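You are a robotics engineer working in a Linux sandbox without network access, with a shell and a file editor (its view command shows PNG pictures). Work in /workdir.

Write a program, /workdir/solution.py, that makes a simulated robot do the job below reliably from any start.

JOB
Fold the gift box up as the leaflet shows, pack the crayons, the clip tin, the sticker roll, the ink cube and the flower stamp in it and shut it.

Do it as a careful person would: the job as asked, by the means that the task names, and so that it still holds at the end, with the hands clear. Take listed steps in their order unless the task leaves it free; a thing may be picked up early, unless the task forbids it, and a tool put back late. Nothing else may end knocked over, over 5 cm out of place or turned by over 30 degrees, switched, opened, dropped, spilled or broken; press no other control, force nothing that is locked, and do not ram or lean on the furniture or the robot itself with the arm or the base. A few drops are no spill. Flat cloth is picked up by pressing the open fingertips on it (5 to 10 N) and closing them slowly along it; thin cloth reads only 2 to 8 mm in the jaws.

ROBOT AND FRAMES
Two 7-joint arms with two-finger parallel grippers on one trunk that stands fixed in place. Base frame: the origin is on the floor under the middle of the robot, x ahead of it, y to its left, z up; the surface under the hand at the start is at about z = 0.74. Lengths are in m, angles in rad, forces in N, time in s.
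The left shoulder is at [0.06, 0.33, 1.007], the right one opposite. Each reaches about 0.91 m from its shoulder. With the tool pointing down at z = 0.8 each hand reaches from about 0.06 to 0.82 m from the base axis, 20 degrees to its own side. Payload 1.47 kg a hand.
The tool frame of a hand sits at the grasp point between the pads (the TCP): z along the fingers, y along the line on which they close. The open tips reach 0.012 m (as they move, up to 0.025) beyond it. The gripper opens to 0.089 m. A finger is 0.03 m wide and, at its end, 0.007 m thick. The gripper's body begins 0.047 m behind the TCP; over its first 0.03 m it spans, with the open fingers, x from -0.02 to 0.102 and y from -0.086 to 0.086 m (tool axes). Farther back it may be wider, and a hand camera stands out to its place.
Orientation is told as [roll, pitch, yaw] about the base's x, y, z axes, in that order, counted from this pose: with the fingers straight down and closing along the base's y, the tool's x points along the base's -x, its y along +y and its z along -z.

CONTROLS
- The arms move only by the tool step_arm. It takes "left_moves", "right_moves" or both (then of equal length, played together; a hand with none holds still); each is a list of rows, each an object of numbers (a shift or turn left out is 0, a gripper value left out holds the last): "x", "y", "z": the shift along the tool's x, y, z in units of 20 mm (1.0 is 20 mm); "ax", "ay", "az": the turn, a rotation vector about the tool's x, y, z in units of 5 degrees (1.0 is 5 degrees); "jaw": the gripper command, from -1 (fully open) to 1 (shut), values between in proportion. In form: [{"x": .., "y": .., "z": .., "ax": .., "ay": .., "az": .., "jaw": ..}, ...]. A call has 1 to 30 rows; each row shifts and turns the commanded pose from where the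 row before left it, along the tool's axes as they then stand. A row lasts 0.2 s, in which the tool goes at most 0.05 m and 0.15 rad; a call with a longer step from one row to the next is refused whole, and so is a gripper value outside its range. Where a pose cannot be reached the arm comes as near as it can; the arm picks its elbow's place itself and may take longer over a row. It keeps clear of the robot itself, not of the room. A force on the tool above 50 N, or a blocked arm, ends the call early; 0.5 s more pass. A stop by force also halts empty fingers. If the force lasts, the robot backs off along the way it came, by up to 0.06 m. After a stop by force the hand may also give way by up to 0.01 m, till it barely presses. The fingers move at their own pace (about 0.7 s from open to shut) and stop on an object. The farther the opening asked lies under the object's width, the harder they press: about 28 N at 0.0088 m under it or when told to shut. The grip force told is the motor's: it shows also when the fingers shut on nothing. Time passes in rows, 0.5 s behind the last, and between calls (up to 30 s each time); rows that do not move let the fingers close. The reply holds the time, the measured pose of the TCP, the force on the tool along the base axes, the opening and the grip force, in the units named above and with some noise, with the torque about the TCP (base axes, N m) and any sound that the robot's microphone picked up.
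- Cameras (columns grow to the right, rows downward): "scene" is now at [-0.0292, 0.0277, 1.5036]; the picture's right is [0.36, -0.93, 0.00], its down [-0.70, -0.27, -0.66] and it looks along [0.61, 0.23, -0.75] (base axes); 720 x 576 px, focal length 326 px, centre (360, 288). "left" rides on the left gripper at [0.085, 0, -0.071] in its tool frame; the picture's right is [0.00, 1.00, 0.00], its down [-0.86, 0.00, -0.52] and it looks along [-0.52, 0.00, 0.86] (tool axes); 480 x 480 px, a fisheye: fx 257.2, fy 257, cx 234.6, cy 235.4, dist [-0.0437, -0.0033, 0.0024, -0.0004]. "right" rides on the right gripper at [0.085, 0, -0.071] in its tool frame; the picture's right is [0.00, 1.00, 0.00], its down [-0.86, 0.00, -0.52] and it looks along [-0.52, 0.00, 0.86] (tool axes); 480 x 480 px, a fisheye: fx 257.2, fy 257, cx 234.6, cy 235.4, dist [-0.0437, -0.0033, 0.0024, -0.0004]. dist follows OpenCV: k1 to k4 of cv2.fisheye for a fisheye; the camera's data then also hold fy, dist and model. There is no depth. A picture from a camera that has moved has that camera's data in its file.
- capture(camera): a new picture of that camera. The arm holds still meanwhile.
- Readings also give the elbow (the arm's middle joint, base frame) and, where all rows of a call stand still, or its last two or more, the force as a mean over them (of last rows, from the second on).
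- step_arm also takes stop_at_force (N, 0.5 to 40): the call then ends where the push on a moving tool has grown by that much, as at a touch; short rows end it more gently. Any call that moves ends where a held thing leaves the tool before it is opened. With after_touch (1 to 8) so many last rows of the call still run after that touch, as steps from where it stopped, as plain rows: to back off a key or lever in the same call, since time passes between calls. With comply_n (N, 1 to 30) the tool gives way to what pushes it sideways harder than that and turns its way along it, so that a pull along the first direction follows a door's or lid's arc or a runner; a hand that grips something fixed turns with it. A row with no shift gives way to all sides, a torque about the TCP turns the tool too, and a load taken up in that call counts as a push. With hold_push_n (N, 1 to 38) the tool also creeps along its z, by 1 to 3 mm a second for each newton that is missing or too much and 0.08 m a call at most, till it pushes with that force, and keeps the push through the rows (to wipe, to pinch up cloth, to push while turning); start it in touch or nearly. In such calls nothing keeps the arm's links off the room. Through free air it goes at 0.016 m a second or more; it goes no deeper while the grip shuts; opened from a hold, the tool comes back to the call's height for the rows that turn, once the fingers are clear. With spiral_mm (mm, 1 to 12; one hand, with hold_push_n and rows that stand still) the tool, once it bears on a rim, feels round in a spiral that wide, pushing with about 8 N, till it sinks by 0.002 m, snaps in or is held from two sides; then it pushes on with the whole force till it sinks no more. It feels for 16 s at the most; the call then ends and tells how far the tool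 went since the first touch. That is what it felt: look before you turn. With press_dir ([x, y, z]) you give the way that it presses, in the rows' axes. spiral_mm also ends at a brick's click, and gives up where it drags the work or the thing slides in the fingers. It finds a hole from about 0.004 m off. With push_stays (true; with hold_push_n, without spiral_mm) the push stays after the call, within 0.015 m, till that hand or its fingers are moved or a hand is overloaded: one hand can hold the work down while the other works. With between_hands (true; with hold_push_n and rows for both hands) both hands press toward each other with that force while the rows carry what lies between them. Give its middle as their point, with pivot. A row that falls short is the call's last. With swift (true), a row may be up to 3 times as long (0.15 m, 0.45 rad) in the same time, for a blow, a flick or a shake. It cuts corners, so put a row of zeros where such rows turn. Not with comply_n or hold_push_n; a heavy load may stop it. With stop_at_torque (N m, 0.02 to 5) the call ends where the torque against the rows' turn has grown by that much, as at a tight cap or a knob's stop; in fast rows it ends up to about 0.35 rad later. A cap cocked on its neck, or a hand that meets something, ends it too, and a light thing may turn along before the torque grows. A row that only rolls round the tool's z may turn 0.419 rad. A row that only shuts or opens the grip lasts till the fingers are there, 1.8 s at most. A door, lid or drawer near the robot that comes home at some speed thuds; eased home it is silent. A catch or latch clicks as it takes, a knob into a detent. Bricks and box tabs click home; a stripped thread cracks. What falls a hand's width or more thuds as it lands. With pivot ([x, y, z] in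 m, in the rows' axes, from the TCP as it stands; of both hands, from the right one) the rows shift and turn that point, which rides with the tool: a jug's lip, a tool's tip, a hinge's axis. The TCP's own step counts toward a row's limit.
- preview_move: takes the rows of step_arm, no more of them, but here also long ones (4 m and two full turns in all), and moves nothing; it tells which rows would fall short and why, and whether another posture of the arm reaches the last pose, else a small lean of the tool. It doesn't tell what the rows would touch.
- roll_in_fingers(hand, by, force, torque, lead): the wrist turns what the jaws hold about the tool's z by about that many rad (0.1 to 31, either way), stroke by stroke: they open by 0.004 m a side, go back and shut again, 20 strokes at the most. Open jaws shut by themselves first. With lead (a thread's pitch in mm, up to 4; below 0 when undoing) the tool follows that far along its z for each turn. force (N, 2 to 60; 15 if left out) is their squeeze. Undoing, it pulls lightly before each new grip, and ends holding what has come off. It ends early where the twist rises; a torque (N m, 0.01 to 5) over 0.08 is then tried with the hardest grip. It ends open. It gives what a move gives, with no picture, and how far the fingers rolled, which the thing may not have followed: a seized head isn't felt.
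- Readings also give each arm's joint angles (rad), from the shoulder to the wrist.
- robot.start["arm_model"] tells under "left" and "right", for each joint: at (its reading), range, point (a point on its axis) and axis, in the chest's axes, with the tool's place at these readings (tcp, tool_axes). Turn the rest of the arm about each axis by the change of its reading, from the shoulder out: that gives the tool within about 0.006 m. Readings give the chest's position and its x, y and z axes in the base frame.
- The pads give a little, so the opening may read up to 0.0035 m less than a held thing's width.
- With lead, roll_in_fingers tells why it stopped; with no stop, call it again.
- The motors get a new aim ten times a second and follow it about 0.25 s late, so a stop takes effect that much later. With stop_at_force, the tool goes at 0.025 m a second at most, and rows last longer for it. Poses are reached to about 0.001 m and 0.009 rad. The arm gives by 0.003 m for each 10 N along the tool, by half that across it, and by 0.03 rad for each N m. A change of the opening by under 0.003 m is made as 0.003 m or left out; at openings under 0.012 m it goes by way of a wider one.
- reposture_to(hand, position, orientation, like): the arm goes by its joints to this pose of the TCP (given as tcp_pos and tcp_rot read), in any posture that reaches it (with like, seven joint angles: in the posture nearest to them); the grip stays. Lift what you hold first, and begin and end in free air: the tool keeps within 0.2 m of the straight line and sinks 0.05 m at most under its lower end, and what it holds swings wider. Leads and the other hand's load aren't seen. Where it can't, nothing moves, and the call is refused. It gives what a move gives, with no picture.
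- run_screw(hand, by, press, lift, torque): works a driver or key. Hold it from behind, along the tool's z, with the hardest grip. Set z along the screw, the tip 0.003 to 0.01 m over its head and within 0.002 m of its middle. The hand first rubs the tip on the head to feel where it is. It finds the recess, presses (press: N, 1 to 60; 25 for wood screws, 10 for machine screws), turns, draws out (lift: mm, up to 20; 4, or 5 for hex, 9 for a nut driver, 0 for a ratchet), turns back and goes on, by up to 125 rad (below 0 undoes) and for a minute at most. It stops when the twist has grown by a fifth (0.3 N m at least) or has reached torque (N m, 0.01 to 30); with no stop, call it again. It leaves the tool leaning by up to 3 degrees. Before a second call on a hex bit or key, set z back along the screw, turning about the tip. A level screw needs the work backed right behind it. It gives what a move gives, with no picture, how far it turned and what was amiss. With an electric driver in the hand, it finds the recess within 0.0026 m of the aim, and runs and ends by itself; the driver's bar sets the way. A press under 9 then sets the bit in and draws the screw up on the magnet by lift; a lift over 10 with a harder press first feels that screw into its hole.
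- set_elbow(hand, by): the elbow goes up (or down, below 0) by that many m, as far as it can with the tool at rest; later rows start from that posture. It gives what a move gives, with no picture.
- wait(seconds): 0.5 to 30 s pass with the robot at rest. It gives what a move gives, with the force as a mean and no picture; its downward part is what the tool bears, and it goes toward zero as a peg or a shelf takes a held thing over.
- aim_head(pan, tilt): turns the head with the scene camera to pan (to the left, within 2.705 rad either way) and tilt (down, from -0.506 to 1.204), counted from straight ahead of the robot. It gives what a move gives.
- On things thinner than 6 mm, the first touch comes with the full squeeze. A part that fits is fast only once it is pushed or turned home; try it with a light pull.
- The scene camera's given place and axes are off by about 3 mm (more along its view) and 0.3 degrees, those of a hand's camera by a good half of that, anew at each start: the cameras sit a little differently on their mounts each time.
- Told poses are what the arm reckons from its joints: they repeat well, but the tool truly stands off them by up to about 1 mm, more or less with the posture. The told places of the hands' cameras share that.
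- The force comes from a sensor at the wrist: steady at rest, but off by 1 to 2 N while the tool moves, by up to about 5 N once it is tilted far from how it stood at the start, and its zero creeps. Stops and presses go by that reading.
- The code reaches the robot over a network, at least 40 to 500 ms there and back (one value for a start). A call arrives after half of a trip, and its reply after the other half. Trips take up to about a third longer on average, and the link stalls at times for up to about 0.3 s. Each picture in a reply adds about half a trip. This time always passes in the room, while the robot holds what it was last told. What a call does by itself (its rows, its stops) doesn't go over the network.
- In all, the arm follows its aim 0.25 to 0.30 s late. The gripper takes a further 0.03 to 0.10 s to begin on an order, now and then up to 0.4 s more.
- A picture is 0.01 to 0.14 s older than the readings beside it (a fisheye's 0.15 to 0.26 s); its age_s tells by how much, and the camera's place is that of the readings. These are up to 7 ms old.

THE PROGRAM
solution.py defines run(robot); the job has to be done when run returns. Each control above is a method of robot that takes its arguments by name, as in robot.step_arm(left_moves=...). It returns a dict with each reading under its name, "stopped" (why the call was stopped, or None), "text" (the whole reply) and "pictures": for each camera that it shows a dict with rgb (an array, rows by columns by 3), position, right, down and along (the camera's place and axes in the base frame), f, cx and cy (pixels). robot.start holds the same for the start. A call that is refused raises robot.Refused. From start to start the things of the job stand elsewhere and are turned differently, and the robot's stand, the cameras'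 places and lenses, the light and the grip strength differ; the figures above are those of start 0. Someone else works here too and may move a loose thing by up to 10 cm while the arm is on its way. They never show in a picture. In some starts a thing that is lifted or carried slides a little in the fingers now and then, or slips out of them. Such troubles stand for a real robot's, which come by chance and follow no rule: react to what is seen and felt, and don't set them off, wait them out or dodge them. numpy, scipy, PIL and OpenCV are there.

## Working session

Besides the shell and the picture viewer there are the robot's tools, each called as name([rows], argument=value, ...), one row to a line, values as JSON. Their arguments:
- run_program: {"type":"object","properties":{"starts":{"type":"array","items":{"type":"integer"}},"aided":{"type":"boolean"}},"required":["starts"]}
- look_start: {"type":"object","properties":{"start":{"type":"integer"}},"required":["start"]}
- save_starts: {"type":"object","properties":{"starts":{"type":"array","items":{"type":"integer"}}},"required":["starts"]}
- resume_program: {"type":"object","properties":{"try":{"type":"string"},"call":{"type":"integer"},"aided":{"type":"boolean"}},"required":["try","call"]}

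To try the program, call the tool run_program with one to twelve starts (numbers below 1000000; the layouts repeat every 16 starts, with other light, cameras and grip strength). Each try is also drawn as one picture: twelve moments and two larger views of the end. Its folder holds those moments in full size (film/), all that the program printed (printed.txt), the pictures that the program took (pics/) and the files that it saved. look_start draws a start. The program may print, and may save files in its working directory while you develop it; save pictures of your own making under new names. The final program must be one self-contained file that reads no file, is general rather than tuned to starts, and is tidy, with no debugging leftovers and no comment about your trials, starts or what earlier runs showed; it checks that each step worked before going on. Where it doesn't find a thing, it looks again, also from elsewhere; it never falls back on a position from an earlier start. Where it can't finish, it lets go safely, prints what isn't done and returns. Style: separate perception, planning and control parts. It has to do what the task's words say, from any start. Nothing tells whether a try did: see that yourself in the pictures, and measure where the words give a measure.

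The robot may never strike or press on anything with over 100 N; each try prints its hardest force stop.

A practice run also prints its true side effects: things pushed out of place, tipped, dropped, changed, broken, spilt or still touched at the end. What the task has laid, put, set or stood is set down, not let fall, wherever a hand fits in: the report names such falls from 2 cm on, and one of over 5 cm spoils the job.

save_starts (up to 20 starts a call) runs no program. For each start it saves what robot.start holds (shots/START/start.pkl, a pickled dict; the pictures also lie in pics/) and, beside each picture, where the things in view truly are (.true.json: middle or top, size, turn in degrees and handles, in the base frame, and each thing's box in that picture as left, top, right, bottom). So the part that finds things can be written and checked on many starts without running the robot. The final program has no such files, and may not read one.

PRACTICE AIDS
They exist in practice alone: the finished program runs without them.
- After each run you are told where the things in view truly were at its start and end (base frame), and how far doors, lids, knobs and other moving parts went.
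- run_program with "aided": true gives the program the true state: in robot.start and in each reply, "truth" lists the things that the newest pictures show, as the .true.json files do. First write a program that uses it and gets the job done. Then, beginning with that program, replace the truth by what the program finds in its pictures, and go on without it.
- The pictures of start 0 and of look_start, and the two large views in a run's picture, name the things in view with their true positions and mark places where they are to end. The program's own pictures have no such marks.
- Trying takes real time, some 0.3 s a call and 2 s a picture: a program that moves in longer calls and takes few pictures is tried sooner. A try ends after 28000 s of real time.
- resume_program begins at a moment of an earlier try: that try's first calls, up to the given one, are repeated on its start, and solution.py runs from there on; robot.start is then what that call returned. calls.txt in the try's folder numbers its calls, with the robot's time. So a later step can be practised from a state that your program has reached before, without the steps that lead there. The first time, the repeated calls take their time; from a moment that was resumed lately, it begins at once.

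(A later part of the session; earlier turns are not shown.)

```bash
cd /workdir; cat src/p5_pack.py src/p6_run.py src/dbg.py src/exp.py src/p2_plan.py
```

```text
# ---- Packing ----

TRAY_FLOOR = 4.0
HOVER, CARRY, CROSS = 65.0, 29.0, 51.0


def in_frame(place, box):
    """A table-frame (x, y, yaw) in the box's frame."""
    return turn(Z, -box.place[2]) @ (place - box.place)


def floor_under(work, name):
    u, v, _ = in_frame(work.things[name], work.box)
    return CARD if abs(u) < HALF_DEPTH and abs(v) < HALF_WIDTH else TRAY_FLOOR


def search_thing(work, name):
    """Look for a thing from higher up, and from several sides."""
    last = in_frame(work.things.get(name, placed([-V * 270], work.box.place)[0]), work.box)
    for around in (last, last, np.zeros(3), -V * 220, -V * 350):
        for pose in vantages(around, work.box):
            found = find_thing(work.view(pose), name, placed([around * [1, 1, 0]], work.box.place)[0], 220, work.table)
            if found.score > 0.42:
                work.things[name] = found.place
                return
    raise Failed(f"the {name} is not to be seen")


def aim_at(work, name):
    """Hover over the thing until it is where the fingers will come down."""
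    for _ in range(5):
        if name not in work.things:
            search_thing(work, name)
        at = in_frame(work.things[name], work.box)
        others = {n: in_frame(place, work.box) for n, place in work.things.items() if n != name}
        pick, put = plan_transfer(name, at, floor_under(work, name), work.box, others)
        found = find_thing(work.view(pick.shifted(Z * HOVER)), name, work.things[name], 110, work.table)
        if found.score < 0.42:
            search_thing(work, name)
            continue
        work.things[name] = found.place
        u, v, yaw = in_frame(found.place, work.box) - at
        twist = 0 if THINGS[name].round else wrap(yaw, THINGS[name].symmetry)
        if np.hypot(u, v) < 12 and abs(twist) < 15:
            return pick.swung(turn(Z, twist), pick.tip).shifted(vec(u, v, 0)), put
    raise Failed(f"the {name} does not stay where it was seen")


def transfer(work, name):
    """Take the thing, carry it low, and set it down on the box's floor."""
    def check_grip():
        hands.expect_grip("right", width - 7, width + 4, "the " + name)

    hands, width = work.hands, THINGS[name].width
    pick, put = aim_at(work, name)
    hands.go(right=[pick.shifted(Z * HOVER), pick.shifted(Z * 28)], still=1)
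    if hands.go(right=pick, touch=8, still=1):
        raise Failed(f"the fingers come down on something beside the {name}")
    hands.go(right=[pick.opened(width + 2), pick.opened(width - 9)], still=2)
    check_grip()
    carried = put.opened(width - 9)
    gate = carried.shifted(V * (-HALF_WIDTH - 55 - put.tip[1]))
    route = [gate.shifted(Z * CARRY), gate.shifted(Z * CROSS)] if floor_under(work, name) == TRAY_FLOOR else []
    hands.go(right=[Pose(pick.tip + Z * CARRY)] + route + [carried.shifted(Z * CROSS)], step=25, still=1)
    work.things[name] = placed([put.tip], work.box.place)[0]
    check_grip()
    box = measure_box([work.view()], work.box)
    if box:
        work.believe(box)
    hands.go(right=[carried.shifted(Z * CROSS), carried.shifted(Z * 26)], still=1)
    hands.go(right=carried.shifted(-Z * 3), touch=4, still=1)
    down = hands.pose("right").opened(put.opening)
    hands.go(right=[down] * 3 + [down.shifted(Z * 15), put.shifted(Z * HOVER)], still=1)


def pack(work, name):
    hands = work.hands
    try:
        transfer(work, name)
    except Failed:
        set_down(hands, THINGS[name].width)
        raise
    finally:
        work.things.setdefault(name, work.box.place)
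    found = find_thing(work.view(), name, work.things[name], 110, work.table)
    if found.score > 0.3:
        work.things[name] = found.place
    if found.score < 0.3 or np.hypot(*(in_frame(found.place, work.box)[:2] - SPOTS[name][:2])) > 14:
        raise Failed(f"the {name} is not at its place in the box")
    hands.go(right=Pose(hands.aim("right").tip * [1, 0, 1] + vec(0, -150, 10)))


def set_down(hands, width):
    """Put down whatever the right hand still holds, and rise."""
    pose = hands.pose("right")
    if pose.opening < width and hands.opening("right") > pose.opening + 2:
        hands.go(right=Pose(pose.tip * [1, 1, 0] + Z * 8), touch=4)
    pose = hands.pose("right").opened(max(hands.opening("right"), width) + 6)
    hands.go(right=[pose] * 3 + [Pose(pose.tip * [1, 1, 0] + Z * max(pose.tip[2], 80))])


# ---- Shutting ----

def on_lid(back, lid, along):
    return polar(polar(BACK_HINGE, U, back, WALL), U, back + lid, along, -SKIN)


def shut(work):
    """Push the lid over from behind, while the right hand guides the tuck in behind the front wall."""
    def guide(u, z, lean):
        axes = turn(V, -lean) @ ori(0, 18)
        return Pose(vec(u, 0, z + tip_drop(ori(0, 18), 24)) + axes[:, 0] * 15, axes, 24)

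    def behind(back):
        return pad_at(on_lid(back, 0, LID_LENGTH) + vec(8, 0, -22), ori(90, -8), 0, U)

    def pushing(lid, along, lean, opening=68):
        axes, outward = turn(V, lean) @ ori(90), polar(0, U, 90 + lid, 0, -1)
        return pad_at(on_lid(90, lid, along) + outward * max(0, -7 * axes[:, 1] @ outward), axes, opening, U)

    def astride(lid, force):
        lean = np.degrees(np.arccos((74 - on_lid(90, lid, 62)[0]) / 68))
        return pushing(lid, 62, lean).shifted(-give @ Z * force)

    hands = work.hands
    waiting, first = guide(-74, 22, 18), behind(min(work.box.angle("back"), 40) - 5)
    hands.go(right=[Pose(vec(-60, -130, 130)), waiting.backed(70)])
    hands.go(right=[waiting.shifted(-U * 8), waiting], ease=True)
    hands.go(left=first.shifted(vec(25, 0, 140)))
    hands.go(left=first.shifted(U * 25))
    hands.call("set_elbow", hand="left", by=0.15)
    hands.go(left=[first] + [behind(back) for back in range(40, 91, 5)], step=20)
    marks = (0, 20, 35, 50, 58, 64)
    hands.go(left=[pushing(lid, np.interp(lid, marks, (108, 105, 88, 68, 60, 56)),
                           np.interp(lid, marks, (5, 12, 20, 26, 29, 29)), min(68, 3.4 * lid)) for lid in range(4, 65, 4)],
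             step=20)
    give = hands.give("left")
    hands.go(left=astride(64, 3), step=4, still=1)
    hands.go(right=[guide(-92, 35, 15), guide(-94, 92, 5), guide(-86, 92, 5)], step=20)
    hands.go(right=[guide(u, z, 5) for u, z in ((-77, 83), (-67, 75), (-57, 70), (-49, 68))], step=6, still=1)
    for lid, force, u, z in ((69, 4, -53, 58), (74, 5, -57, 50), (78, 6, -60, 49), (81, 6, -62, 49)):
        hands.go(left=astride(lid, force), right=guide(u, z, 5), step=4, still=1)
    hands.go(right=[guide(-80, 55, 10), guide(-90, 110, 10)])
    hands.go(left=[astride(85, 7), astride(85, 7), astride(90, 8)], step=4, still=2)
    off = astride(90, 0)
    hands.go(left=[off, off.shifted(vec(5, 0, 8)), off.shifted(vec(25, 0, 70))], step=15)
    hands.go(left=Pose(vec(40, 220, 230), ori(60, -10)), right=FROM_FRONT)
    work.box.folds.update({"tuck": 88, "left wing": 90, "right wing": 90})
    work.look([FROM_FRONT, FROM_SIDE], {"back": 89, "lid": 92})
    if work.box.angle("back") + work.box.angle("lid") < 176:
        raise Failed("the lid does not stay shut")


# ======================================================================================
# Run
# ======================================================================================

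STEPS = [
    ("lay the box out", lay_out),
    ("crease the side flaps", crease_sides),
    ("fold the side walls up", fold_sides),
    ("fold the left ears in", fold_left_ears),
    ("fold the right ears in", fold_right_ears),
    ("fold and latch the front wall", fold_front),
    ("fold back wall, wings and tuck", fold_lid),
    *((f"pack the {name}", functools.partial(pack, name=name)) for name in THINGS),
    ("shut the lid", shut),
]


def run(robot):
    work = Work(robot)
    for index, (task, step) in enumerate(STEPS):
        try:
            step(work)
        except (Failed, robot.Refused) as trouble:
            print(f"Stopped, since {trouble}. Not done:", "; ".join(task for task, _ in STEPS[index:]))
            return
    print("The box is folded, packed and shut.")


# ================= development layer (not part of the final program) =================
import pickle, sys, time, glob, builtins, traceback, os
np.set_printoptions(precision=1,suppress=True,linewidth=200)
_log=open('log.txt','w'); _jl=open('joints.txt','w')
def log(*a): builtins.print(*a,file=_log,flush=True)
SHORT={'left side':'SL','right side':'SR','front':'F','rim':'T','inner':'I','back':'B','lid':'Lid','left front ear':'eLF','right front ear':'eRF','left back ear':'eLB','right back ear':'eRB','left wing':'wL','right wing':'wR','tuck':'Tk'}
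PIV={'left side':(0,91.6),'right side':(0,-91.6),'front wall':(-71.6,0),'back wall':(71.6,0)}
NAMES={'front wall':'front','wall top':'rim','inner wall':'inner','back wall':'back','lid flap':'tuck','left lid wing':'left wing','right lid wing':'right wing'}
def truth_pose(T):
    b=T['gift box']; A=[(0,0)]; Bq=[b['centre'][:2]]; y=np.radians(wrap(b['yaw']+90))
    for n,p in PIV.items():
        t=T.get('gift box '+n)
        if t: A.append(p); Bq.append(t['pivot'][:2])
    A=np.array(A)/1000; Bq=np.array(Bq); a=A-A.mean(0); q=Bq-Bq.mean(0)
    if len(A)>2: y=np.clip(np.arctan2((a[:,0]*q[:,1]-a[:,1]*q[:,0]).sum(),(a*q).sum()),y-0.0087,y+0.0087)
    c,s=np.cos(y),np.sin(y); return np.r_[(Bq.mean(0)-np.array([[c,-s],[s,c]])@A.mean(0))*1000,np.degrees(y)]
def truth_folds(T): return {NAMES.get(n[9:],n[9:]):t['now'] for n,t in T.items() if 'now' in t}
class D: n=0; T={}; known={}; shots=[]; work=None; step=''
def _where():
    f=sys._getframe(2); out=[]
    while f and len(out)<2:
        n=f.f_code.co_name
        if n not in('go','_play','call','_call','picture','view','_look','_view','run','_run','<listcomp>','attempt'): out.append(n)
        f=f.f_back
    return '<'.join(out)
def _angs(h):
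    if 'gift box' not in D.T: return ''
    b=D.T['gift box']; c=turn(Z,-h.place[2])@(truth_pose(D.T)-h.place)
    return ' '.join('%s=%.0f'%a for a in sorted((SHORT[n],a) for n,a in truth_folds(D.T).items() if abs(a)>1.5))+' box %.0f,%.0f y%.0f t%.0f'%(*c,b['tilt'])
_call0=Hands.call
def _call(self,control,**k):
    D.n+=1; c0=self.clicks; r=_call0(self,control,**k); tr=r.get('truth')
    if tr:
        D.T={t['name']:t for t in (tr.get('things',tr) if isinstance(tr,dict) else tr)}; D.known.update(truth_folds(D.T))
    f=lambda v:','.join('%.1f'%x for x in v)
    if control!='capture':
        log('#%d'%D.n,_where(),*['|%s %s F %s o%.1f'%(h[0],f(self._local(self._measured(h,self.opening(h) if self.opening(h)>13 else 0)).tip),f(self.force(h)),self.opening(h)) for h in SIDE if h+'_moves' in k or np.linalg.norm(self.force(h))>3],'|',_angs(self))
    if control!='capture': _jl.write('#%d %s L %s e%s R %s e%s\n'%(D.n,_where(),*[np.round(self.reading[h+q],2).tolist() for h in SIDE for q in('_joint angles','_elbow')])); _jl.flush()
    for l in r['text'].split('\n'):
        if re.search('heard|reach|stopped|short',l): log('    !!',l[:200])
    if 'out of reach' in r['text']: log('    joints',r['left_joint angles'],r['right_joint angles'])
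    if control=='capture':
        p=dict(r['pictures'][k['camera']]); D.shots.append(dict(n=D.n,step=D.step,where=_where(),pic=p,T=dict(D.T),known=dict(D.known),place=self.place.copy(),mount=D.work.mount.copy(),aims={h:tuple(a) for h,a in self.aims.items()},folds=dict(D.work.box.folds) if D.work.box else None))
    return r
Hands.call=_call
_look0=Work.look
def _look(self,poses,folds=(),calibrate=False):
    t=time.process_time(); n0=len(D.shots); exp=self.box.with_folds(dict(folds))
    try: _look0(self,poses,folds,calibrate); b=self.box
    except Failed:
        b=None
        if not USE_TRUTH: raise
    finally:
        for s in D.shots[n0:]: s.update(group=D.shots[n0]['n'],expected=(exp.place,exp.folds),free=list(folds))
    tp=truth_pose(D.T) if 'gift box' in D.T else None
    if b: log('  LOOK',D.step,'views',len(D.shots)-n0,'err',b.place-tp if tp is not None else b.place,'sup %.2f'%b.support['all'],*['%s %.0f/%.0f(%.1f)'%(SHORT[n],b.angle(n),D.known.get(n,-99),b.support[n]) for n in folds],'%.1fs'%(time.process_time()-t),*(['mount',self.mount] if calibrate else []))
    else: log('  LOOK FAILED',D.step)
    if USE_TRUTH and tp is not None: self.believe(Box(tp,{**exp.folds,**{n:D.known[n] for n in folds if n in truth_folds(D.T)}}))
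Work.look=_look
_find0=find_thing
def find_thing(view,name,*a,**k):
    f=_find0(view,name,*a,**k); t=D.T.get(name)
    log('  FIND',name,'%.2f'%f.score,f.place,*(['err',f.place[:2]-np.array(t['centre'][:2])*1000,'%.0f'%wrap(f.place[2]-t['yaw'],THINGS[name].symmetry),'z',t['foot_top_z'],'tilt',t['tilt']] if t and f.place is not None else []))
    return f
def _state(w): return dict(n=D.n,known=D.known,mount=w.mount,table=w.table.__dict__ if w.table else None,box=(w.box.place,w.box.folds) if w.box else None,goal=w.goal,things=w.things,place=w.hands.place,clicks=w.hands.clicks,aims={h:tuple(a) for h,a in w.hands.aims.items()},model=w.hands.model,tcp=w.hands.reading['right_tcp_pos'],time=w.hands.reading['time_s'],extra={k:v for k,v in w.__dict__.items() if k not in('hands','mount','scene','table','box','goal','things')})
_init0=Work.__init__
def _init(self,robot):
    _init0(self,robot); D.work=self
    if robot.start['time_s']>0:
        best=min(((abs(s['time']-robot.start['time_s'])+1000*np.abs(np.subtract(s['tcp'],robot.start['right_tcp_pos'])).sum(),i,s) for f in glob.glob('/workdir/runs/%s/state.pkl'%RESUME) for i,s in pickle.load(open(f,'rb')).items()),key=lambda x:x[0])
        log('resume',best[:2]); s=best[2]; del STEPS[:best[1]]; D.n=s['n']; D.known=s['known']; D.first=best[1]
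        self.mount=s['mount']; self.table=TableMap.__new__(TableMap); self.table.__dict__=s['table']; self.box=Box(*s['box']); self.goal=s['goal']; self.things=s['things']; self.__dict__.update(s['extra'])
        h=self.hands; h.place=s['place']; h.clicks=s['clicks']; h.aims={k:Pose(*a) for k,a in s['aims'].items()}; h.model=s['model']
Work.__init__=_init
_states={}
def _wrap(i,task,step):
    def f(work):
        D.step=task; log('== STEP',i,task,'from call',D.n,'t=%.0f'%work.hands.reading['time_s'])
        if i not in _states: _states[i]=pickle.loads(pickle.dumps(_state(work))); pickle.dump(_states,open('state.pkl','wb'))
        if i>=STOP_AT: raise SystemExit
        try: step(work)
        except Exception as e: log('== TROUBLE',task,repr(e)); raise
    return f
STEPS[:]=[(s[0],_wrap(i,s[0],s[1]))+tuple(s[2:]) for i,s in enumerate(STEPS)]
_run=run
def run(robot):
    try: _run(robot)
    except SystemExit: pass
    finally:
        log('== END calls',D.n,'t=%.0f'%D.work.hands.reading['time_s']); pickle.dump(D.shots,open('shots.pkl','wb'))
def run(robot):
    w=Work(robot); h=w.hands
    def err(tag):
        out=[]
        for k in SIDE:
            m=h._measured(k,h.aims[k].opening); a=h.aims[k]
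            out+=[k[0],tcp(m)-tcp(a),Rotation.from_matrix(m.axes@a.axes.T).as_rotvec()*1000]
        log(tag,*out)
    def tour():
        for dl,dr in ((vec(400,300,200),vec(430,50,200)),(vec(400,350,150),vec(350,-150,150)),(vec(500,350,200),vec(550,-300,150))):
            h.go(left=Pose(dl,ori(15)),right=Pose(dr,ori()),still=1); err('  tour')
        h.go(**HOME,still=1); err('  home')
    h.go(**HOME,still=1); err('home'); tour()
    log(robot.preview_move(right_moves=[{'x':0}])['text'][:600])
    for k,q in ELBOW_OUT.items():
        a=h.aims[k]; h.call('reposture_to',hand=k,position=((tcp(a)+TABLE_TOP)/1000).tolist(),orientation=Rotation.from_matrix(a.axes@TOOL_DOWN).as_euler('xyz').tolist(),like=q)
    err('repost'); log([l for l in h.reading['text'].split('\n') if ':' not in l or 'command' in l]); tour()
    k='right'; a=h.aims[k]; h.call('reposture_to',hand=k,position=((tcp(a)+TABLE_TOP)/1000).tolist(),orientation=Rotation.from_matrix(a.axes@TOOL_DOWN).as_euler('xyz').tolist(),like=[0.2,-0.5,0,1.9,0,1.5,-2.9]); err('repost'); log(h.reading['right_joint angles']); tour()

# ======================================================================================
# Planning
# ======================================================================================

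SHOULDER = {"left": vec(60, 330, 267), "right": vec(60, -330, 267)}
WRIST_BACK, WRIST_ASIDE = 271.0, 76.0
ARM_FOLDED, ARM_STRETCHED = 134.0, 649.0
UPRIGHT = TOOL_DOWN

# Where the hands work round the box, in its frame: low at its right, and tall at its left.
LOW_ZONE = np.array([(u, -160, 0) for u in range(-90, 91, 30)] + [(-120, -140, 0), (120, -140, 0), (195, -140, 0)])
TALL_ZONE = np.array([(-110, 320, 0), (-50, 320, 0), (10, 320, 0), (60, 310, 0), (95, 270, 0), (130, 230, 0),
                      (155, 195, 0), (175, 160, 0), (235, 115, 0), (295, 70, 0), (0, 200, 0), (80, 200, 0)])
FOOTING = np.array([(-75, 92, 0), (-75, -92, 0), (0, 160, 0), (0, -160, 0), (282, 0, 0)])
HARD_POSES = {
    "left": [Pose(vec(-115, 95, 10), UPRIGHT), Pose(vec(-80, 140, 65), ori(0, -10)), Pose(vec(115, 92, 10), UPRIGHT),
             Pose(vec(250, 0, 220), ori(90, -8))],
    "right": [Pose(vec(115, -92, 10), UPRIGHT), Pose(vec(92, -85, 72), UPRIGHT), Pose(vec(70, -50, 190), ori(90, 22)),
              Pose(vec(195, -50, 120), turn(V, -55) @ ori(90, 22)), Pose(vec(110, -60, 140), ori(30, 20)),
              Pose(vec(-32, 50, 60), ori(-180, 0, -14))],
}


def reach_margin(hand, pose, place=(0, 0, 0)):
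    """By how much the arm's length allows this pose, for a box at `place` (or at each of many)."""
    wrist, ahead = np.moveaxis(placed([pose.backed(WRIST_BACK).tip, pose.backed(WRIST_BACK - 1).tip], place), -2, 0)
    offset = wrist - SHOULDER[hand]
    along = (offset * (ahead - wrist)).sum(-1)
    distance = np.hypot(np.sqrt((offset ** 2).sum(-1) - along ** 2) - WRIST_ASIDE, along)
    return np.minimum(ARM_STRETCHED - distance, distance - ARM_FOLDED)


def blank_outline():
    """Points round the flat blank and along its middle."""
    points = Box((0, 0, 0)).points()
    outer = points[(np.abs(points[:, 1]) > 105) | (np.abs(points[:, 0] - 60) > 190)][::4]
    return np.vstack([outer, np.outer(range(-80, 221, 60), U)])


def place_margin(table, places):
    """The least spare room, to other things, the table's edge and the arms' reach, of a box at these places."""
    margins = [table.read(table.room, placed(np.vstack([blank_outline(), LOW_ZONE, TALL_ZONE]), places)).min(-1),
               table.read(table.edge, placed(FOOTING, places)).min(-1) + 5]
    margins += [reach_margin(hand, pose, places) - 5 for hand, poses in HARD_POSES.items() for pose in poses]
    return np.min(margins, 0)


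def choose_place(table):
    """The best place to work on the box."""
    places = np.array(list(itertools.product(range(340, 580, 6), range(-40, 380, 6), range(-15, 16, 3))), float)
    margin = place_margin(table, places)
    best = np.argmax(np.minimum(margin, 30) + 0.1 * margin - 0.25 * np.abs(places[:, 2]))
    return places[best]


def slide_route(table, start, goal):
    """Places by way of which the blank slides from start to goal, keeping off other things."""
    detours = np.array(list(itertools.product(range(-60, 61, 15), range(-60, 61, 15), (-12, -6, 0, 6, 12))), float)
    vias = (start + goal) / 2 + detours
    share = np.linspace(0.2, 1, 5)[:, None, None]
    route = np.concatenate([start + (vias - start) * share, goal + (vias - goal) * share])
    room = table.read(table.room, placed(blank_outline(), route)).min(-1)
    footing = table.read(table.edge, placed(FOOTING[2:], route)).min(-1) - 20
    cost = np.clip(20 - np.minimum(room, footing), 0, None).sum(0) + 0.1 * np.linalg.norm(detours * [1, 1, 3], axis=1)
    return [vias[cost.argmin()], goal]


def slide_grips(places):
    """Poses, in the box's frame, from which both hands reach its side flaps at all these places."""
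    grips = {}
    for hand, side in SIDE.items():
        options = []
        for u, roll, pitch in itertools.product((0, -30, -50), (8, 16, 25, 33), (0, -10, -20)):
            axes = turn(Z, -places[0][2]) @ ori(10 + 10 * side, -roll * side, pitch)
            pose = Pose(vec(u, 114 * side, CARD + tip_drop(axes)), axes, 0)
            margin = reach_margin(hand, pose.shifted(Z * 35), np.array(places)).min()
            options.append((min(margin, 40) + 0.2 * u + 0.5 * pitch - 0.3 * abs(roll - 20 + 6 * side), pose))
        grips[hand] = max(options, key=lambda option: option[0])[1]
    return grips


# Where each thing goes in the box: u, v and the yaw of the tool that sets it down.
SPOTS = {
    "crayons": (25, -44, -90),
    "clip tin": (23, 23, -90),
    "sticker roll": (-30, 49, -180),
    "ink cube": (-30, -5, -180),
    "flower stamp": (-30, -54, -180),
}
GRIP_HEIGHT = 6.0
Transfer = namedtuple("Transfer", "pick put")


def hand_clearance(pose, points):
    """The distance of the nearest of these points from the hand's fingers, body and camera."""
    x, y, z = ((points - pose.tip) @ pose.axes).T
    y, back = np.abs(y) - pose.opening / 2, -z
    finger = np.max([np.abs(x) - 15, -y, y - 7 - 0.3 * back, -back], 0)
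    body = np.max([np.abs(x) - 20, y - 42, 59 - back], 0)
    camera = np.max([-x, x - 102, y + pose.opening / 2 - 40, 59 - back], 0)
    return np.min([finger, body, camera])


def wrist_margin(tip, yaw, box):
    """By how many degrees the right wrist allows the tool this yaw at this point of the box's frame."""
    x, y, _ = placed([tip], box.place)[0] - SHOULDER["right"]
    behind = np.degrees(np.arctan2(y, x)) - yaw - box.place[2]
    return min(behind - 5, 300 - behind)


def vantages(point, box):
    """Two poses in reach from which the right hand's camera sees round this point of the box's frame."""
    poses = []
    for yaw in (-20, -100):
        options = [Pose(vec(min(point[0], 60) + u, point[1] + v, 160), ori(yaw, 10), 89.0)
                   for u, v in itertools.product((0, -50, 50), repeat=2)]
        poses.append(max(options, key=lambda p: min(reach_margin("right", p, box.place), 30)))
    return poses


def plan_transfer(name, at, floor, box, others):
    """How to take the thing at (u, v, yaw) and set it down at its spot, clear of the box and the others."""
    thing = THINGS[name]
    obstacles = np.vstack([Box((0, 0, 0), box.folds).points()] + [
        footprint(THINGS[n], p[2]) * scale + vec(*p[:2], 4 + THINGS[n].height)
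        for n, p in others.items() for scale in (1, 0.6)])
    options = []
    for lean, yaw, flip in itertools.product((0, 7, -7, 14, -14), np.arange(-360, 60, thing.symmetry), (0, 180)):
        yaw += 0 if thing.round else at[2] % thing.symmetry
        put_yaw = SPOTS[name][2] + flip
        pick, put = (Pose(vec(*point[:2], height + GRIP_HEIGHT + 8 * sind(abs(lean))), ori(a) @ turn(V, lean), opening)
                     for point, height, a, opening in ((at, floor, yaw, thing.width + 18),
                                                       (SPOTS[name], CARD, put_yaw, thing.width + 6)))
        reach = min(reach_margin("right", p.shifted(Z * up), box.place) for p, up in ((pick, 65), (put, 55)))
        if reach > 2 and min(wrist_margin(pick.tip, yaw, box), wrist_margin(put.tip, put_yaw, box)) > 0:
            cost = (max(0, 20 - reach) * 2 + abs(lean) + abs(yaw - put_yaw) / 30 + abs(yaw) / 30
                    + 3 * max(0, 8 - hand_clearance(pick, obstacles)) + 6 * max(0, 2 - hand_clearance(put, obstacles)))
            options.append((cost, Transfer(pick, put)))
    if not options:
        raise Failed(f"the {name} is out of reach")
    return min(options, key=lambda option: option[0])[1]
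```

```bash
cd /workdir; cat src/p1_see.py; cat pr.sh; cat tmp/ed.py tmp/sh.py
```

```text
# ======================================================================================
# Perception
# ======================================================================================

# Colours as hue (middle, half range) and strength (from, full, up to) in log-chromaticity,
# after the picture is balanced so that the table top has the chromaticity TABLE_CHROMA.
TABLE_CHROMA = vec(-0.17, 0.14)
COLOURS = {
    "table": (140, 30, 0.06, 0.14, 0.5),
    "card": (4, 26, 0.1, 0.22, 0.8),
    "crayons": (-85, 17, 0.2, 0.45, 9),
    "clip tin": (185, 24, 0.25, 0.45, 9),
    "sticker roll": (-52, 19, 0.4, 0.62, 9),
    "ink cube": (55, 28, 0.12, 0.35, 9),
    "flower stamp": (-56, 20, 0.16, 0.33, 0.62),
}
# In a hand camera's picture, from its centre in focal lengths: the gripper's body and the lens's rim.
BODY_FROM, LENS_FIELD = 0.5, 0.96


def sample(image, pixels):
    """Image values at pixel positions; 0 outside the image."""
    return ndimage.map_coordinates(np.asarray(image, np.float32), np.moveaxis(pixels, -1, 0)[::-1], order=1)


def ramp(values, low, high):
    return np.clip((values - low) / (high - low), 0, 1)


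def largest_blob(mask):
    labels, count = ndimage.label(mask)
    return labels == 1 + np.argmax(np.bincount(labels.ravel())[1:]) if count else mask


class View:
    """A picture and its camera. `mount` corrects the camera's given place (mm) and axes (degrees)."""

    def __init__(self, picture, mount=(0.0,) * 6):
        self.picture = picture
        self.focal = vec(picture["f"], picture.get("fy", picture["f"]))
        self.centre = vec(picture["cx"], picture["cy"])
        self.dist = picture["dist"] if picture.get("model") == "fisheye" else None
        self.set_mount(mount)
        rgb = cv2.GaussianBlur(np.asarray(picture["rgb"], np.float32), (0, 0), 0.7)
        self.pink = (rgb[..., 0] + rgb[..., 2]) / 2 - rgb[..., 1]
        self.usable = np.ones(rgb.shape[:2], np.float32)
        if self.dist is not None:
            down, right = np.indices(rgb.shape[:2]) - self.centre[::-1, None, None]
            self.usable *= (down < BODY_FROM * self.focal[1]) & (np.hypot(down, right) < LENS_FIELD * self.focal[1])
        self.lit = ramp(rgb.max(2), 35, 60) * self.usable
        chroma = np.log((rgb[..., ::2] + 8) / (rgb[..., 1:2] + 8))
        blue = (chroma[..., 1] - chroma[..., 0]) * (self.lit == 1) * (np.abs(chroma.sum(2)) < 0.3)
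        chroma += TABLE_CHROMA - np.median(chroma[blue >= np.percentile(blue, 98) - 0.07], 0)
        self.hue = np.degrees(np.arctan2(chroma[..., 1], chroma[..., 0]))
        self.strength = np.linalg.norm(chroma, axis=2)

    def set_mount(self, mount):
        axes = np.array([self.picture[k] for k in ("right", "down", "along")], float).T
        self.position = np.array(self.picture["position"]) * 1000 - TABLE_TOP + axes @ mount[:3]
        self.axes = axes @ Rotation.from_rotvec(np.radians(mount[3:])).as_matrix()

    def colour(self, name):
        """For each pixel, how surely (0 to 1) it has the named colour."""
        hue, spread, low, full, high = COLOURS[name]
        return (self.lit * ramp(np.abs(wrap(self.hue - hue)), spread + 4, spread - 4)
                * ramp(self.strength, low, full) * ramp(self.strength, high + 0.1, high - 0.1))

    def project(self, points):
        q = (points - self.position) @ self.axes
        if self.dist is None:
            scale = 1 / np.maximum(q[..., 2], 1e-6)
        else:
            radius = np.maximum(np.hypot(q[..., 0], q[..., 1]), 1e-9)
            angle = np.minimum(np.arctan2(radius, q[..., 2]), 1.5)
            scale = angle * np.polyval([*self.dist[::-1], 1.0], angle ** 2) / radius
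        return self.centre + self.focal * q[..., :2] * scale[..., None]

    def from_above(self, image, origin, shape, cell, height):
        """`image` laid on the level plane at `height`: a grid with x along rows and y along columns."""
        x, y = np.indices(shape) * cell + np.reshape(origin, (2, 1, 1))
        return sample(image, self.project(np.stack([x, y, np.full(shape, height)], -1)))


class Edges:
    """The box's edges that a view should show: its outline, and cut edges as grey lines on pink."""

    def __init__(self, view, box):
        self.view = view
        home = Box((0, 0, 0), box.folds)
        eye = turn(Z, -box.place[2]) @ (view.position - vec(*box.place[:2], 0))
        frames = panel_frames(box.folds)
        cover = np.zeros(view.pink.shape, np.uint8)
        for name, (points, _, _) in RIMS.items():
            outline = view.project(box.points({name: points}))
            cv2.fillPoly(cover, [np.round(outline * 8).astype(np.int32)], 1, shift=3)
        cover = cover.astype(np.float32)
        self.flat, normals, lines, owners = {}, [], [], []
        for name, (points, outs, hinge) in RIMS.items():
            there = home.points({name: points})
            sight = (eye - there) @ frames[name][0]
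            sight /= np.linalg.norm(sight, axis=1, keepdims=True)
            pixels, along, outward = (view.project(box.points({name: points + d}))
                                      for d in (0, np.cross(Z, outs), outs))
            normal = (along - pixels)[:, ::-1] * [1, -1]
            normal /= np.maximum(np.linalg.norm(normal, axis=1, keepdims=True), 1e-9)
            normal *= np.sign(((outward - pixels) * normal).sum(1, keepdims=True))
            inside, outside, beyond = (sample(cover, pixels + normal * d) > 0.5 for d in (-4, 3.5, 6))
            line = inside & outside & beyond & ~hinge & (there[:, 2] > 25) & ((sight * outs).sum(1) > 0.5)
            if line.any():
                line[line] = ~self.covered(there[line], eye, frames, name)
            step = inside & ~outside & ~beyond & (np.abs(sight[:, 2]) > 0.2)
            keep = (line | step) & (sample(view.usable, pixels) > 0.5)
            on_face = np.sign(sight[:, 2:]) * Z * SKIN + outs * hinge[:, None]
            self.flat[name] = (points + on_face * step[:, None])[keep]
            normals.append(normal[keep])
            lines.append(line[keep])
            owners += [name] * keep.sum()
        self.normals, self.lines, self.owners = np.vstack(normals), np.concatenate(lines), np.array(owners)

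    @staticmethod
    def covered(points, eye, frames, own):
        """Which points another panel hides from the eye."""
        hidden = np.zeros(len(points), bool)
        for name, (rotation, shift) in frames.items():
            start, end = (points - shift) @ rotation - Z * SKIN, (eye - shift) @ rotation - Z * SKIN
            for i in np.flatnonzero(start[:, 2] * end[2] < 0) if name != own else ():
                hit = start[i] + (end - start[i]) * start[i, 2] / (start[i, 2] - end[2])
                hidden[i] |= cv2.pointPolygonTest(np.float32(PANELS[name].corners), tuple(hit[:2]), True) > -2
        return hidden

    def pixels(self, box):
        return self.view.project(box.points(self.flat))

    def contrast(self, box, offsets):
        """How clearly the picture shows each edge point at these offsets along its normal."""
        at = self.pixels(box)[:, None] + self.normals[:, None] * offsets[:, None]
        pink = [sample(self.view.pink, at + self.normals[:, None] * d) for d in (-3, -1.5, 0, 1.5, 3)]
        return np.where(self.lines[:, None], np.minimum(pink[0], pink[4]) - pink[2], pink[1] - pink[3])

    def search(self, box, reach):
        """Find each edge point in the picture within `reach` pixels."""
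        offsets = np.arange(-reach, reach + 0.01, 0.25)
        contrast = self.contrast(box, offsets)
        best = np.argmax(contrast * (1 - 0.3 * (offsets / reach) ** 2), axis=1)
        peak = contrast[np.arange(len(best)), best]
        weight = np.clip(contrast - 0.6 * peak[:, None], 0, None) * (np.abs(offsets - offsets[best, None]) < 2)
        shift = weight @ offsets / np.maximum(weight.sum(1), 1e-6)
        self.found = self.pixels(box) + self.normals * shift[:, None]
        self.seen = (peak > 8) & (np.abs(offsets[best]) < reach)
        return self

    def misfit(self, box):
        return ((self.pixels(box) - self.found) * self.normals).sum(1)

    def in_sight(self, box):
        """Which edge points lie in the picture with no hand in front of them."""
        clear = self.view.colour("card") + self.view.colour("table")
        return sample(clear, self.pixels(box) - self.normals * 5) > 0.4


def fit_box(views, box, free=(), mount=None):
    """Refine the box's place, the `free` folds and, if it is given, the camera's mount.

    The result's `support` tells, for each panel and for "all", what share of its edges was seen.
    """
    def unpack(x):
        for view in views if mount is not None else ():
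            view.set_mount(x[-6:])
        return Box(x[:3], {**box.folds, **dict(zip(free, x[3:]))})

    def residuals(x):
        trial = unpack(x)
        return np.concatenate([e.misfit(trial)[e.seen] for e in edges] + [(x - start) / leeway])

    start = vec(*box.place, *map(box.angle, free), *(() if mount is None else mount))
    leeway = vec(30, 30, 10, *[5] * len(free), *(() if mount is None else (1.0,) * 3 + (0.1,) * 3))
    x = start
    for reach, stride in ((12, 0.5), (7, 1.0), (4, 1.0), (3, 1.0)):
        edges = [Edges(view, unpack(x)).search(unpack(x), reach) for view in views]
        bounds = x - leeway * stride * 1.5, x + leeway * stride * 1.5
        x = least_squares(residuals, x, bounds=bounds, x_scale=leeway, loss="soft_l1", f_scale=reach / 6, max_nfev=8).x
    fitted = unpack(x)
    good = np.concatenate([e.seen & (np.abs(e.misfit(fitted)) < 1.8) for e in edges])
    due = good | np.concatenate([e.in_sight(fitted) for e in edges])
    owners = np.concatenate([e.owners for e in edges])
    fitted.support = {n: good[owners == n].sum() / max(due[owners == n].sum(), 4) for n in PANELS}
    fitted.support["all"] = good.sum() / max(due.sum(), 0.4 * len(due), 1)
    if mount is not None:
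        mount[:] = x[-6:]
    return fitted


def search_box(view, box, shift, twist):
    """The place, within `shift` and `twist` of the box's, where its outline matches best."""
    mask = largest_blob(ndimage.binary_closing(view.colour("card") > 0.5, iterations=2))
    near = np.float32(ramp(ndimage.distance_transform_edt(mask) + ndimage.distance_transform_edt(~mask), 10, 0))
    edges = Edges(view, box)
    outline = Box((0, 0, 0), box.folds).points(edges.flat)[~edges.lines][::4]
    steps = np.arange(-shift, shift + 1, 8.0)
    best = (-np.inf, box.place)
    for yaw in np.arange(-twist, twist + 1, 4.0):
        places = box.place + np.array(list(itertools.product(steps, steps, [yaw])))
        score = sample(near, view.project(placed(outline, places))).sum(1)
        best = max(best, (score.max(), places[score.argmax()]), key=lambda b: b[0])
    return Box(best[1], box.folds)


def search_fold(views, box, name):
    """The box with the angle for one fold at which the pictures show its edges best."""
    def score(trial):
        return sum((np.clip(Edges(view, trial).contrast(trial, vec(-1.5, 0, 1.5)).max(1), 0, 16) - 7).sum()
                   for view in views)

    return max((box.with_folds({name: a}) for a in range(-40 if "ear" in name else 0, 116, 6)), key=score)


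def measure_box(views, box, free=(), mount=None):
    """The box as the views show it, sought ever more widely round what is expected; None if not found."""
    for shift, twist in ((24, 8), (120, 24)):
        for rough in (box, search_box(views[-1], box, shift, twist))[shift > 24:]:
            fitted = fit_box(views, rough, free, mount)
            unsure = [name for name in free if fitted.support[name] < 0.4]
            for name in unsure:
                fitted = search_fold(views, fitted, name)
            if unsure:
                fitted = fit_box(views, fitted, free, mount)
            if fitted.support["all"] > 0.6:
                return fitted
    return None


class TableMap:
    """The table from above: where the blank lies, and the room to other things and to the table's edge."""

    ORIGIN, SHAPE, CELL = (80, -600), (250, 375), 4.0

    def __init__(self, view):
        table, card = (view.from_above(view.colour(n), self.ORIGIN, self.SHAPE, self.CELL, SKIN) > 0.5
                       for n in ("table", "card"))
        blank = ndimage.binary_fill_holes(largest_blob(ndimage.binary_closing(card)))
        table = ndimage.binary_opening(table)
        bare = largest_blob(table | ndimage.binary_dilation(blank))
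        top = np.zeros(self.SHAPE, np.uint8)
        if (bare & table).any():
            cv2.fillConvexPoly(top, cv2.convexHull(cv2.findNonZero(np.uint8(bare & table))), 1)
        top = top > 0
        things = ndimage.binary_opening(ndimage.binary_erosion(top, iterations=2) & ~bare, np.ones((3, 3)))
        self.room = np.float32(self._depth(~things))
        self.edge = np.float32(self._depth(top))
        self.blank_area = blank.sum() * self.CELL ** 2
        self.blank_middle = np.argwhere(blank).mean(0) * self.CELL + self.ORIGIN if blank.any() else None

    def _depth(self, mask):
        return (ndimage.distance_transform_edt(mask) - ndimage.distance_transform_edt(~mask)) * self.CELL

    def read(self, grid, points):
        return sample(grid, ((points[..., :2] - self.ORIGIN) / self.CELL)[..., ::-1])


def find_blank(view, table):
    """The flat blank in the scene camera's picture, or None."""
    if table.blank_area < 40000:
        return None
    box = search_box(view, Box((table.blank_middle[0] - 45, table.blank_middle[1], 0)), 72, 72)
    box = fit_box([view], box)
    return box if box.support["all"] > 0.7 else None


Found = namedtuple("Found", "place score")


def find_thing(view, name, around, radius, table, floor=3.0):
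    """The best match for the named thing within `radius` of a point: its (x, y, yaw) and a score."""
    thing = THINGS[name]
    height, colour = floor + thing.height - thing.coloured / 2, view.colour(name)
    corner = np.asarray(around[:2]) - radius
    rough = view.from_above(colour, corner, (int(radius),) * 2, 2.0, height)
    rough = ndimage.uniform_filter(rough, thing.width // 2) - ndimage.uniform_filter(rough, thing.length)
    peaks = np.argwhere(rough == ndimage.maximum_filter(rough, thing.width))
    peaks = peaks[table.read(table.edge, corner + peaks * 2.0) > 0]
    best = Found(None, 0.0)
    for peak in sorted(peaks, key=lambda p: -rough[tuple(p)])[:3]:
        middle = corner + peak * 2.0
        patch = view.from_above(colour, middle - 70, (141, 141), 1.0, height)
        smear = (middle - view.position[:2]) * thing.coloured / 2 / (view.position[2] - height)
        for yaw in [0] if thing.round else range(0, thing.symmetry, 3):
            outline = footprint(thing, yaw)[:, :2]
            hull = cv2.convexHull(np.int32(np.round((np.vstack([outline + smear, outline - smear]) + 55) * 8))[:, ::-1])
            body = cv2.fillConvexPoly(np.zeros((111, 111), np.uint8), hull, 1, shift=3)
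            ring = cv2.dilate(body, np.ones((13, 13))) - body
            match = cv2.matchTemplate(patch, np.float32(body / body.sum() - ring / ring.sum()), cv2.TM_CCORR)
            if match.max() > best.score:
                shift = np.array(np.unravel_index(match.argmax(), match.shape)) - 15
                best = Found(vec(*(middle + shift), yaw), match.max())
    return best

#!/bin/bash
n=$(ls runs | tail -1 | cut -c1-3); for d in runs/${n}_start${1:-*}; do echo "== $d"; sed "${S:-}" $d/log.txt | cut -c1-${W:-250}; grep -A30 Traceback $d/printed.txt | grep -v "^ *[~^]*$" | tail -7 | cut -c1-160; done
def sub(f,a,b,n=1):
    f='/workdir/src/'+f; s=open(f).read(); assert s.count(a)>=1,(f,a); assert n is None or s.count(a)==n,(f,a,s.count(a)); open(f,'w').write(s.replace(a,b))
# sheet of saved pictures: sh.py out cols run:call[,call..] ...
exec(open('/workdir/tmp/tv.py').read())
ims=[]
for a in sys.argv[3:]:
    r,c=a.split(':'); S=pickle.load(open(glob.glob('/workdir/runs/%s/shots.pkl'%r.replace('s','_start',1))[0],'rb'))
    for s in S:
        if c=='all' or str(s['n']) in c.split(','):
            im=np.ascontiguousarray(s['pic']['rgb'][...,::-1]); im=np.ascontiguousarray(cv2.resize(im,(480*im.shape[1]//im.shape[0],480))[:,-480:]); cv2.putText(im,'%s #%d %s'%(r,s['n'],s['where']),(4,14),0,0.45,(0,255,255),1); ims.append(im)
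cols=int(sys.argv[2])
while len(ims)%cols: ims.append(ims[0]*0)
cv2.imwrite(sys.argv[1],np.vstack([np.hstack(ims[i:i+cols]) for i in range(0,len(ims),cols)]))
```

```bash
cd /workdir; rm -f src/exp.py; ls runs | tail -12; cat runs/052*/log.txt | cut -c1-200 | tail -30; for d in runs/051*; do echo $d; ls $d; done
```

```text
048_start7
048_start9
050_start1
050_start15
050_start5
050_start9
051_start1
051_start15
051_start5
051_start9
052_start1
052_start9
#3 tour<<module> |l 401.1,350.2,149.8 F -0.1,-0.1,0.3 o88.7 |r 350.0,-150.3,149.9 F 0.1,0.0,0.3 o88.7 |  box 616,320 y4 t0
  tour l [ 1.1  0.3 -0.1] [-4.4  0.9 -3.8] r [ 0.  -0.3  0. ] [0. 0. 2.]
#4 tour<<module> |l 501.0,350.3,200.0 F -0.2,0.1,0.1 o88.7 |r 550.5,-300.5,150.8 F -0.2,0.4,0.1 o88.7 |  box 616,320 y4 t0
  tour l [1.  0.3 0.1] [-2.4  1.4 -1.8] r [ 0.5 -0.5  0.9] [-0.  2.  2.]
#5 tour<<module> |l 390.6,399.5,379.8 F 0.2,0.0,0.1 o88.7 |r 390.4,-280.3,380.8 F 0.0,0.2,0.0 o88.7 |  box 616,320 y4 t0
  home l [ 0.6 -0.5 -0.1] [-1.9 -0.5 -1.8] r [ 0.4 -0.3  0.9] [ 1.  2. -0.]
every row is in reach
#6 <module><_run_code |  box 616,320 y4 t0
#7 <module><_run_code |  box 616,320 y4 t0
repost l [ 0.2 -0.3  0.4] [-0.8  2.9  0.2] r [0.3 0.6 0.1] [ 0.  4. -2.]
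[]
#8 tour<<module> |l 400.4,300.8,200.0 F 0.3,0.2,0.1 o88.7 |r 429.9,50.1,199.1 F -0.6,0.2,0.7 o88.7 |  box 616,320 y4 t0
  tour l [0.4 0.8 0.1] [-0.8  2.9  0.2] r [-0.1  0.1 -0.8] [-2.  4. -2.]
#9 tour<<module> |l 400.3,350.2,150.0 F 0.1,0.1,0.0 o88.7 |r 350.0,-149.9,150.4 F -0.4,0.1,0.0 o88.7 |  box 616,320 y4 t0
  tour l [0.3 0.2 0.1] [-0.8  2.9  0.2] r [0.  0.1 0.5] [ 2.  2. -2.]
#10 tour<<module> |l 500.8,350.3,199.8 F 0.1,0.0,-0.1 o88.7 |r 550.6,-300.2,150.3 F 0.0,0.0,0.0 o88.7 |  box 616,320 y4 t0
  tour l [ 0.8  0.3 -0.1] [-0.8  2.9  0.2] r [ 0.6 -0.2  0.4] [ 0.  4. -2.]
#11 tour<<module> |l 390.1,399.7,379.7 F -0.1,0.1,-0.1 o88.7 |r 389.9,-279.8,380.0 F -0.2,0.2,0.1 o88.7 |  box 616,320 y4 t0
  home l [ 0.1 -0.3 -0.2] [-0.5  1.9  0.2] r [-0.1  0.2  0.1] [ 0.  2. -2.]
#12 <module><_run_code |  box 616,320 y4 t0
repost l [ 0.1 -0.3 -0.2] [-0.8  2.9  0.2] r [-0.1  0.5 -0.6] [ 4. -2.  0.]
[0.283, -0.464, -0.094, 2.009, -0.04, 1.593, -2.946]
#13 tour<<module> |l 400.5,299.8,200.1 F 0.3,0.2,0.0 o88.7 |r 429.9,50.6,199.7 F -0.1,0.0,0.1 o88.7 |  box 616,320 y4 t0
  tour l [ 0.5 -0.2  0.2] [-0.8  2.9  0.2] r [-0.1  0.6 -0.2] [2. 0. 0.]
#14 tour<<module> |l 400.8,349.9,149.5 F -0.1,-0.1,0.1 o88.7 |r 350.1,-150.0,149.9 F -0.1,0.0,0.3 o88.7 |  box 616,320 y4 t0
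  tour l [ 0.8 -0.1 -0.4] [-0.8  2.9  0.2] r [0.1 0.  0. ] [ 4. -0. -2.]
#15 tour<<module> |l 501.4,349.8,200.2 F 0.2,-0.1,0.0 o88.7 |r 550.6,-299.8,150.1 F -0.3,0.1,-0.1 o88.7 |  box 616,320 y4 t0
  tour l [ 1.4 -0.2  0.3] [-0.5  1.9  0.2] r [0.6 0.2 0.2] [4. 0. 0.]
#16 tour<<module> |l 390.2,400.2,379.2 F 0.2,0.3,-0.3 o88.7 |r 390.2,-279.2,380.3 F 0.1,0.3,0.1 o88.7 |  box 616,320 y4 t0
  home l [ 0.2  0.2 -0.7] [-2.4  1.4  0.2] r [0.2 0.8 0.4] [-2. -2. -0.]
runs/051_start1
calls.txt
film
film.png
joints.txt
log.txt
pics
printed.txt
shots.pkl
solution.py
state.pkl
runs/051_start15
calls.txt
film
film.png
joints.txt
log.txt
pics
printed.txt
shots.pkl
solution.py
state.pkl
runs/051_start5
calls.txt
film
film.png
joints.txt
log.txt
pics
printed.txt
shots.pkl
solution.py
state.pkl
runs/051_start9
calls.txt
film
film.png
joints.txt
log.txt
pics
printed.txt
shots.pkl
solution.py
state.pkl
```

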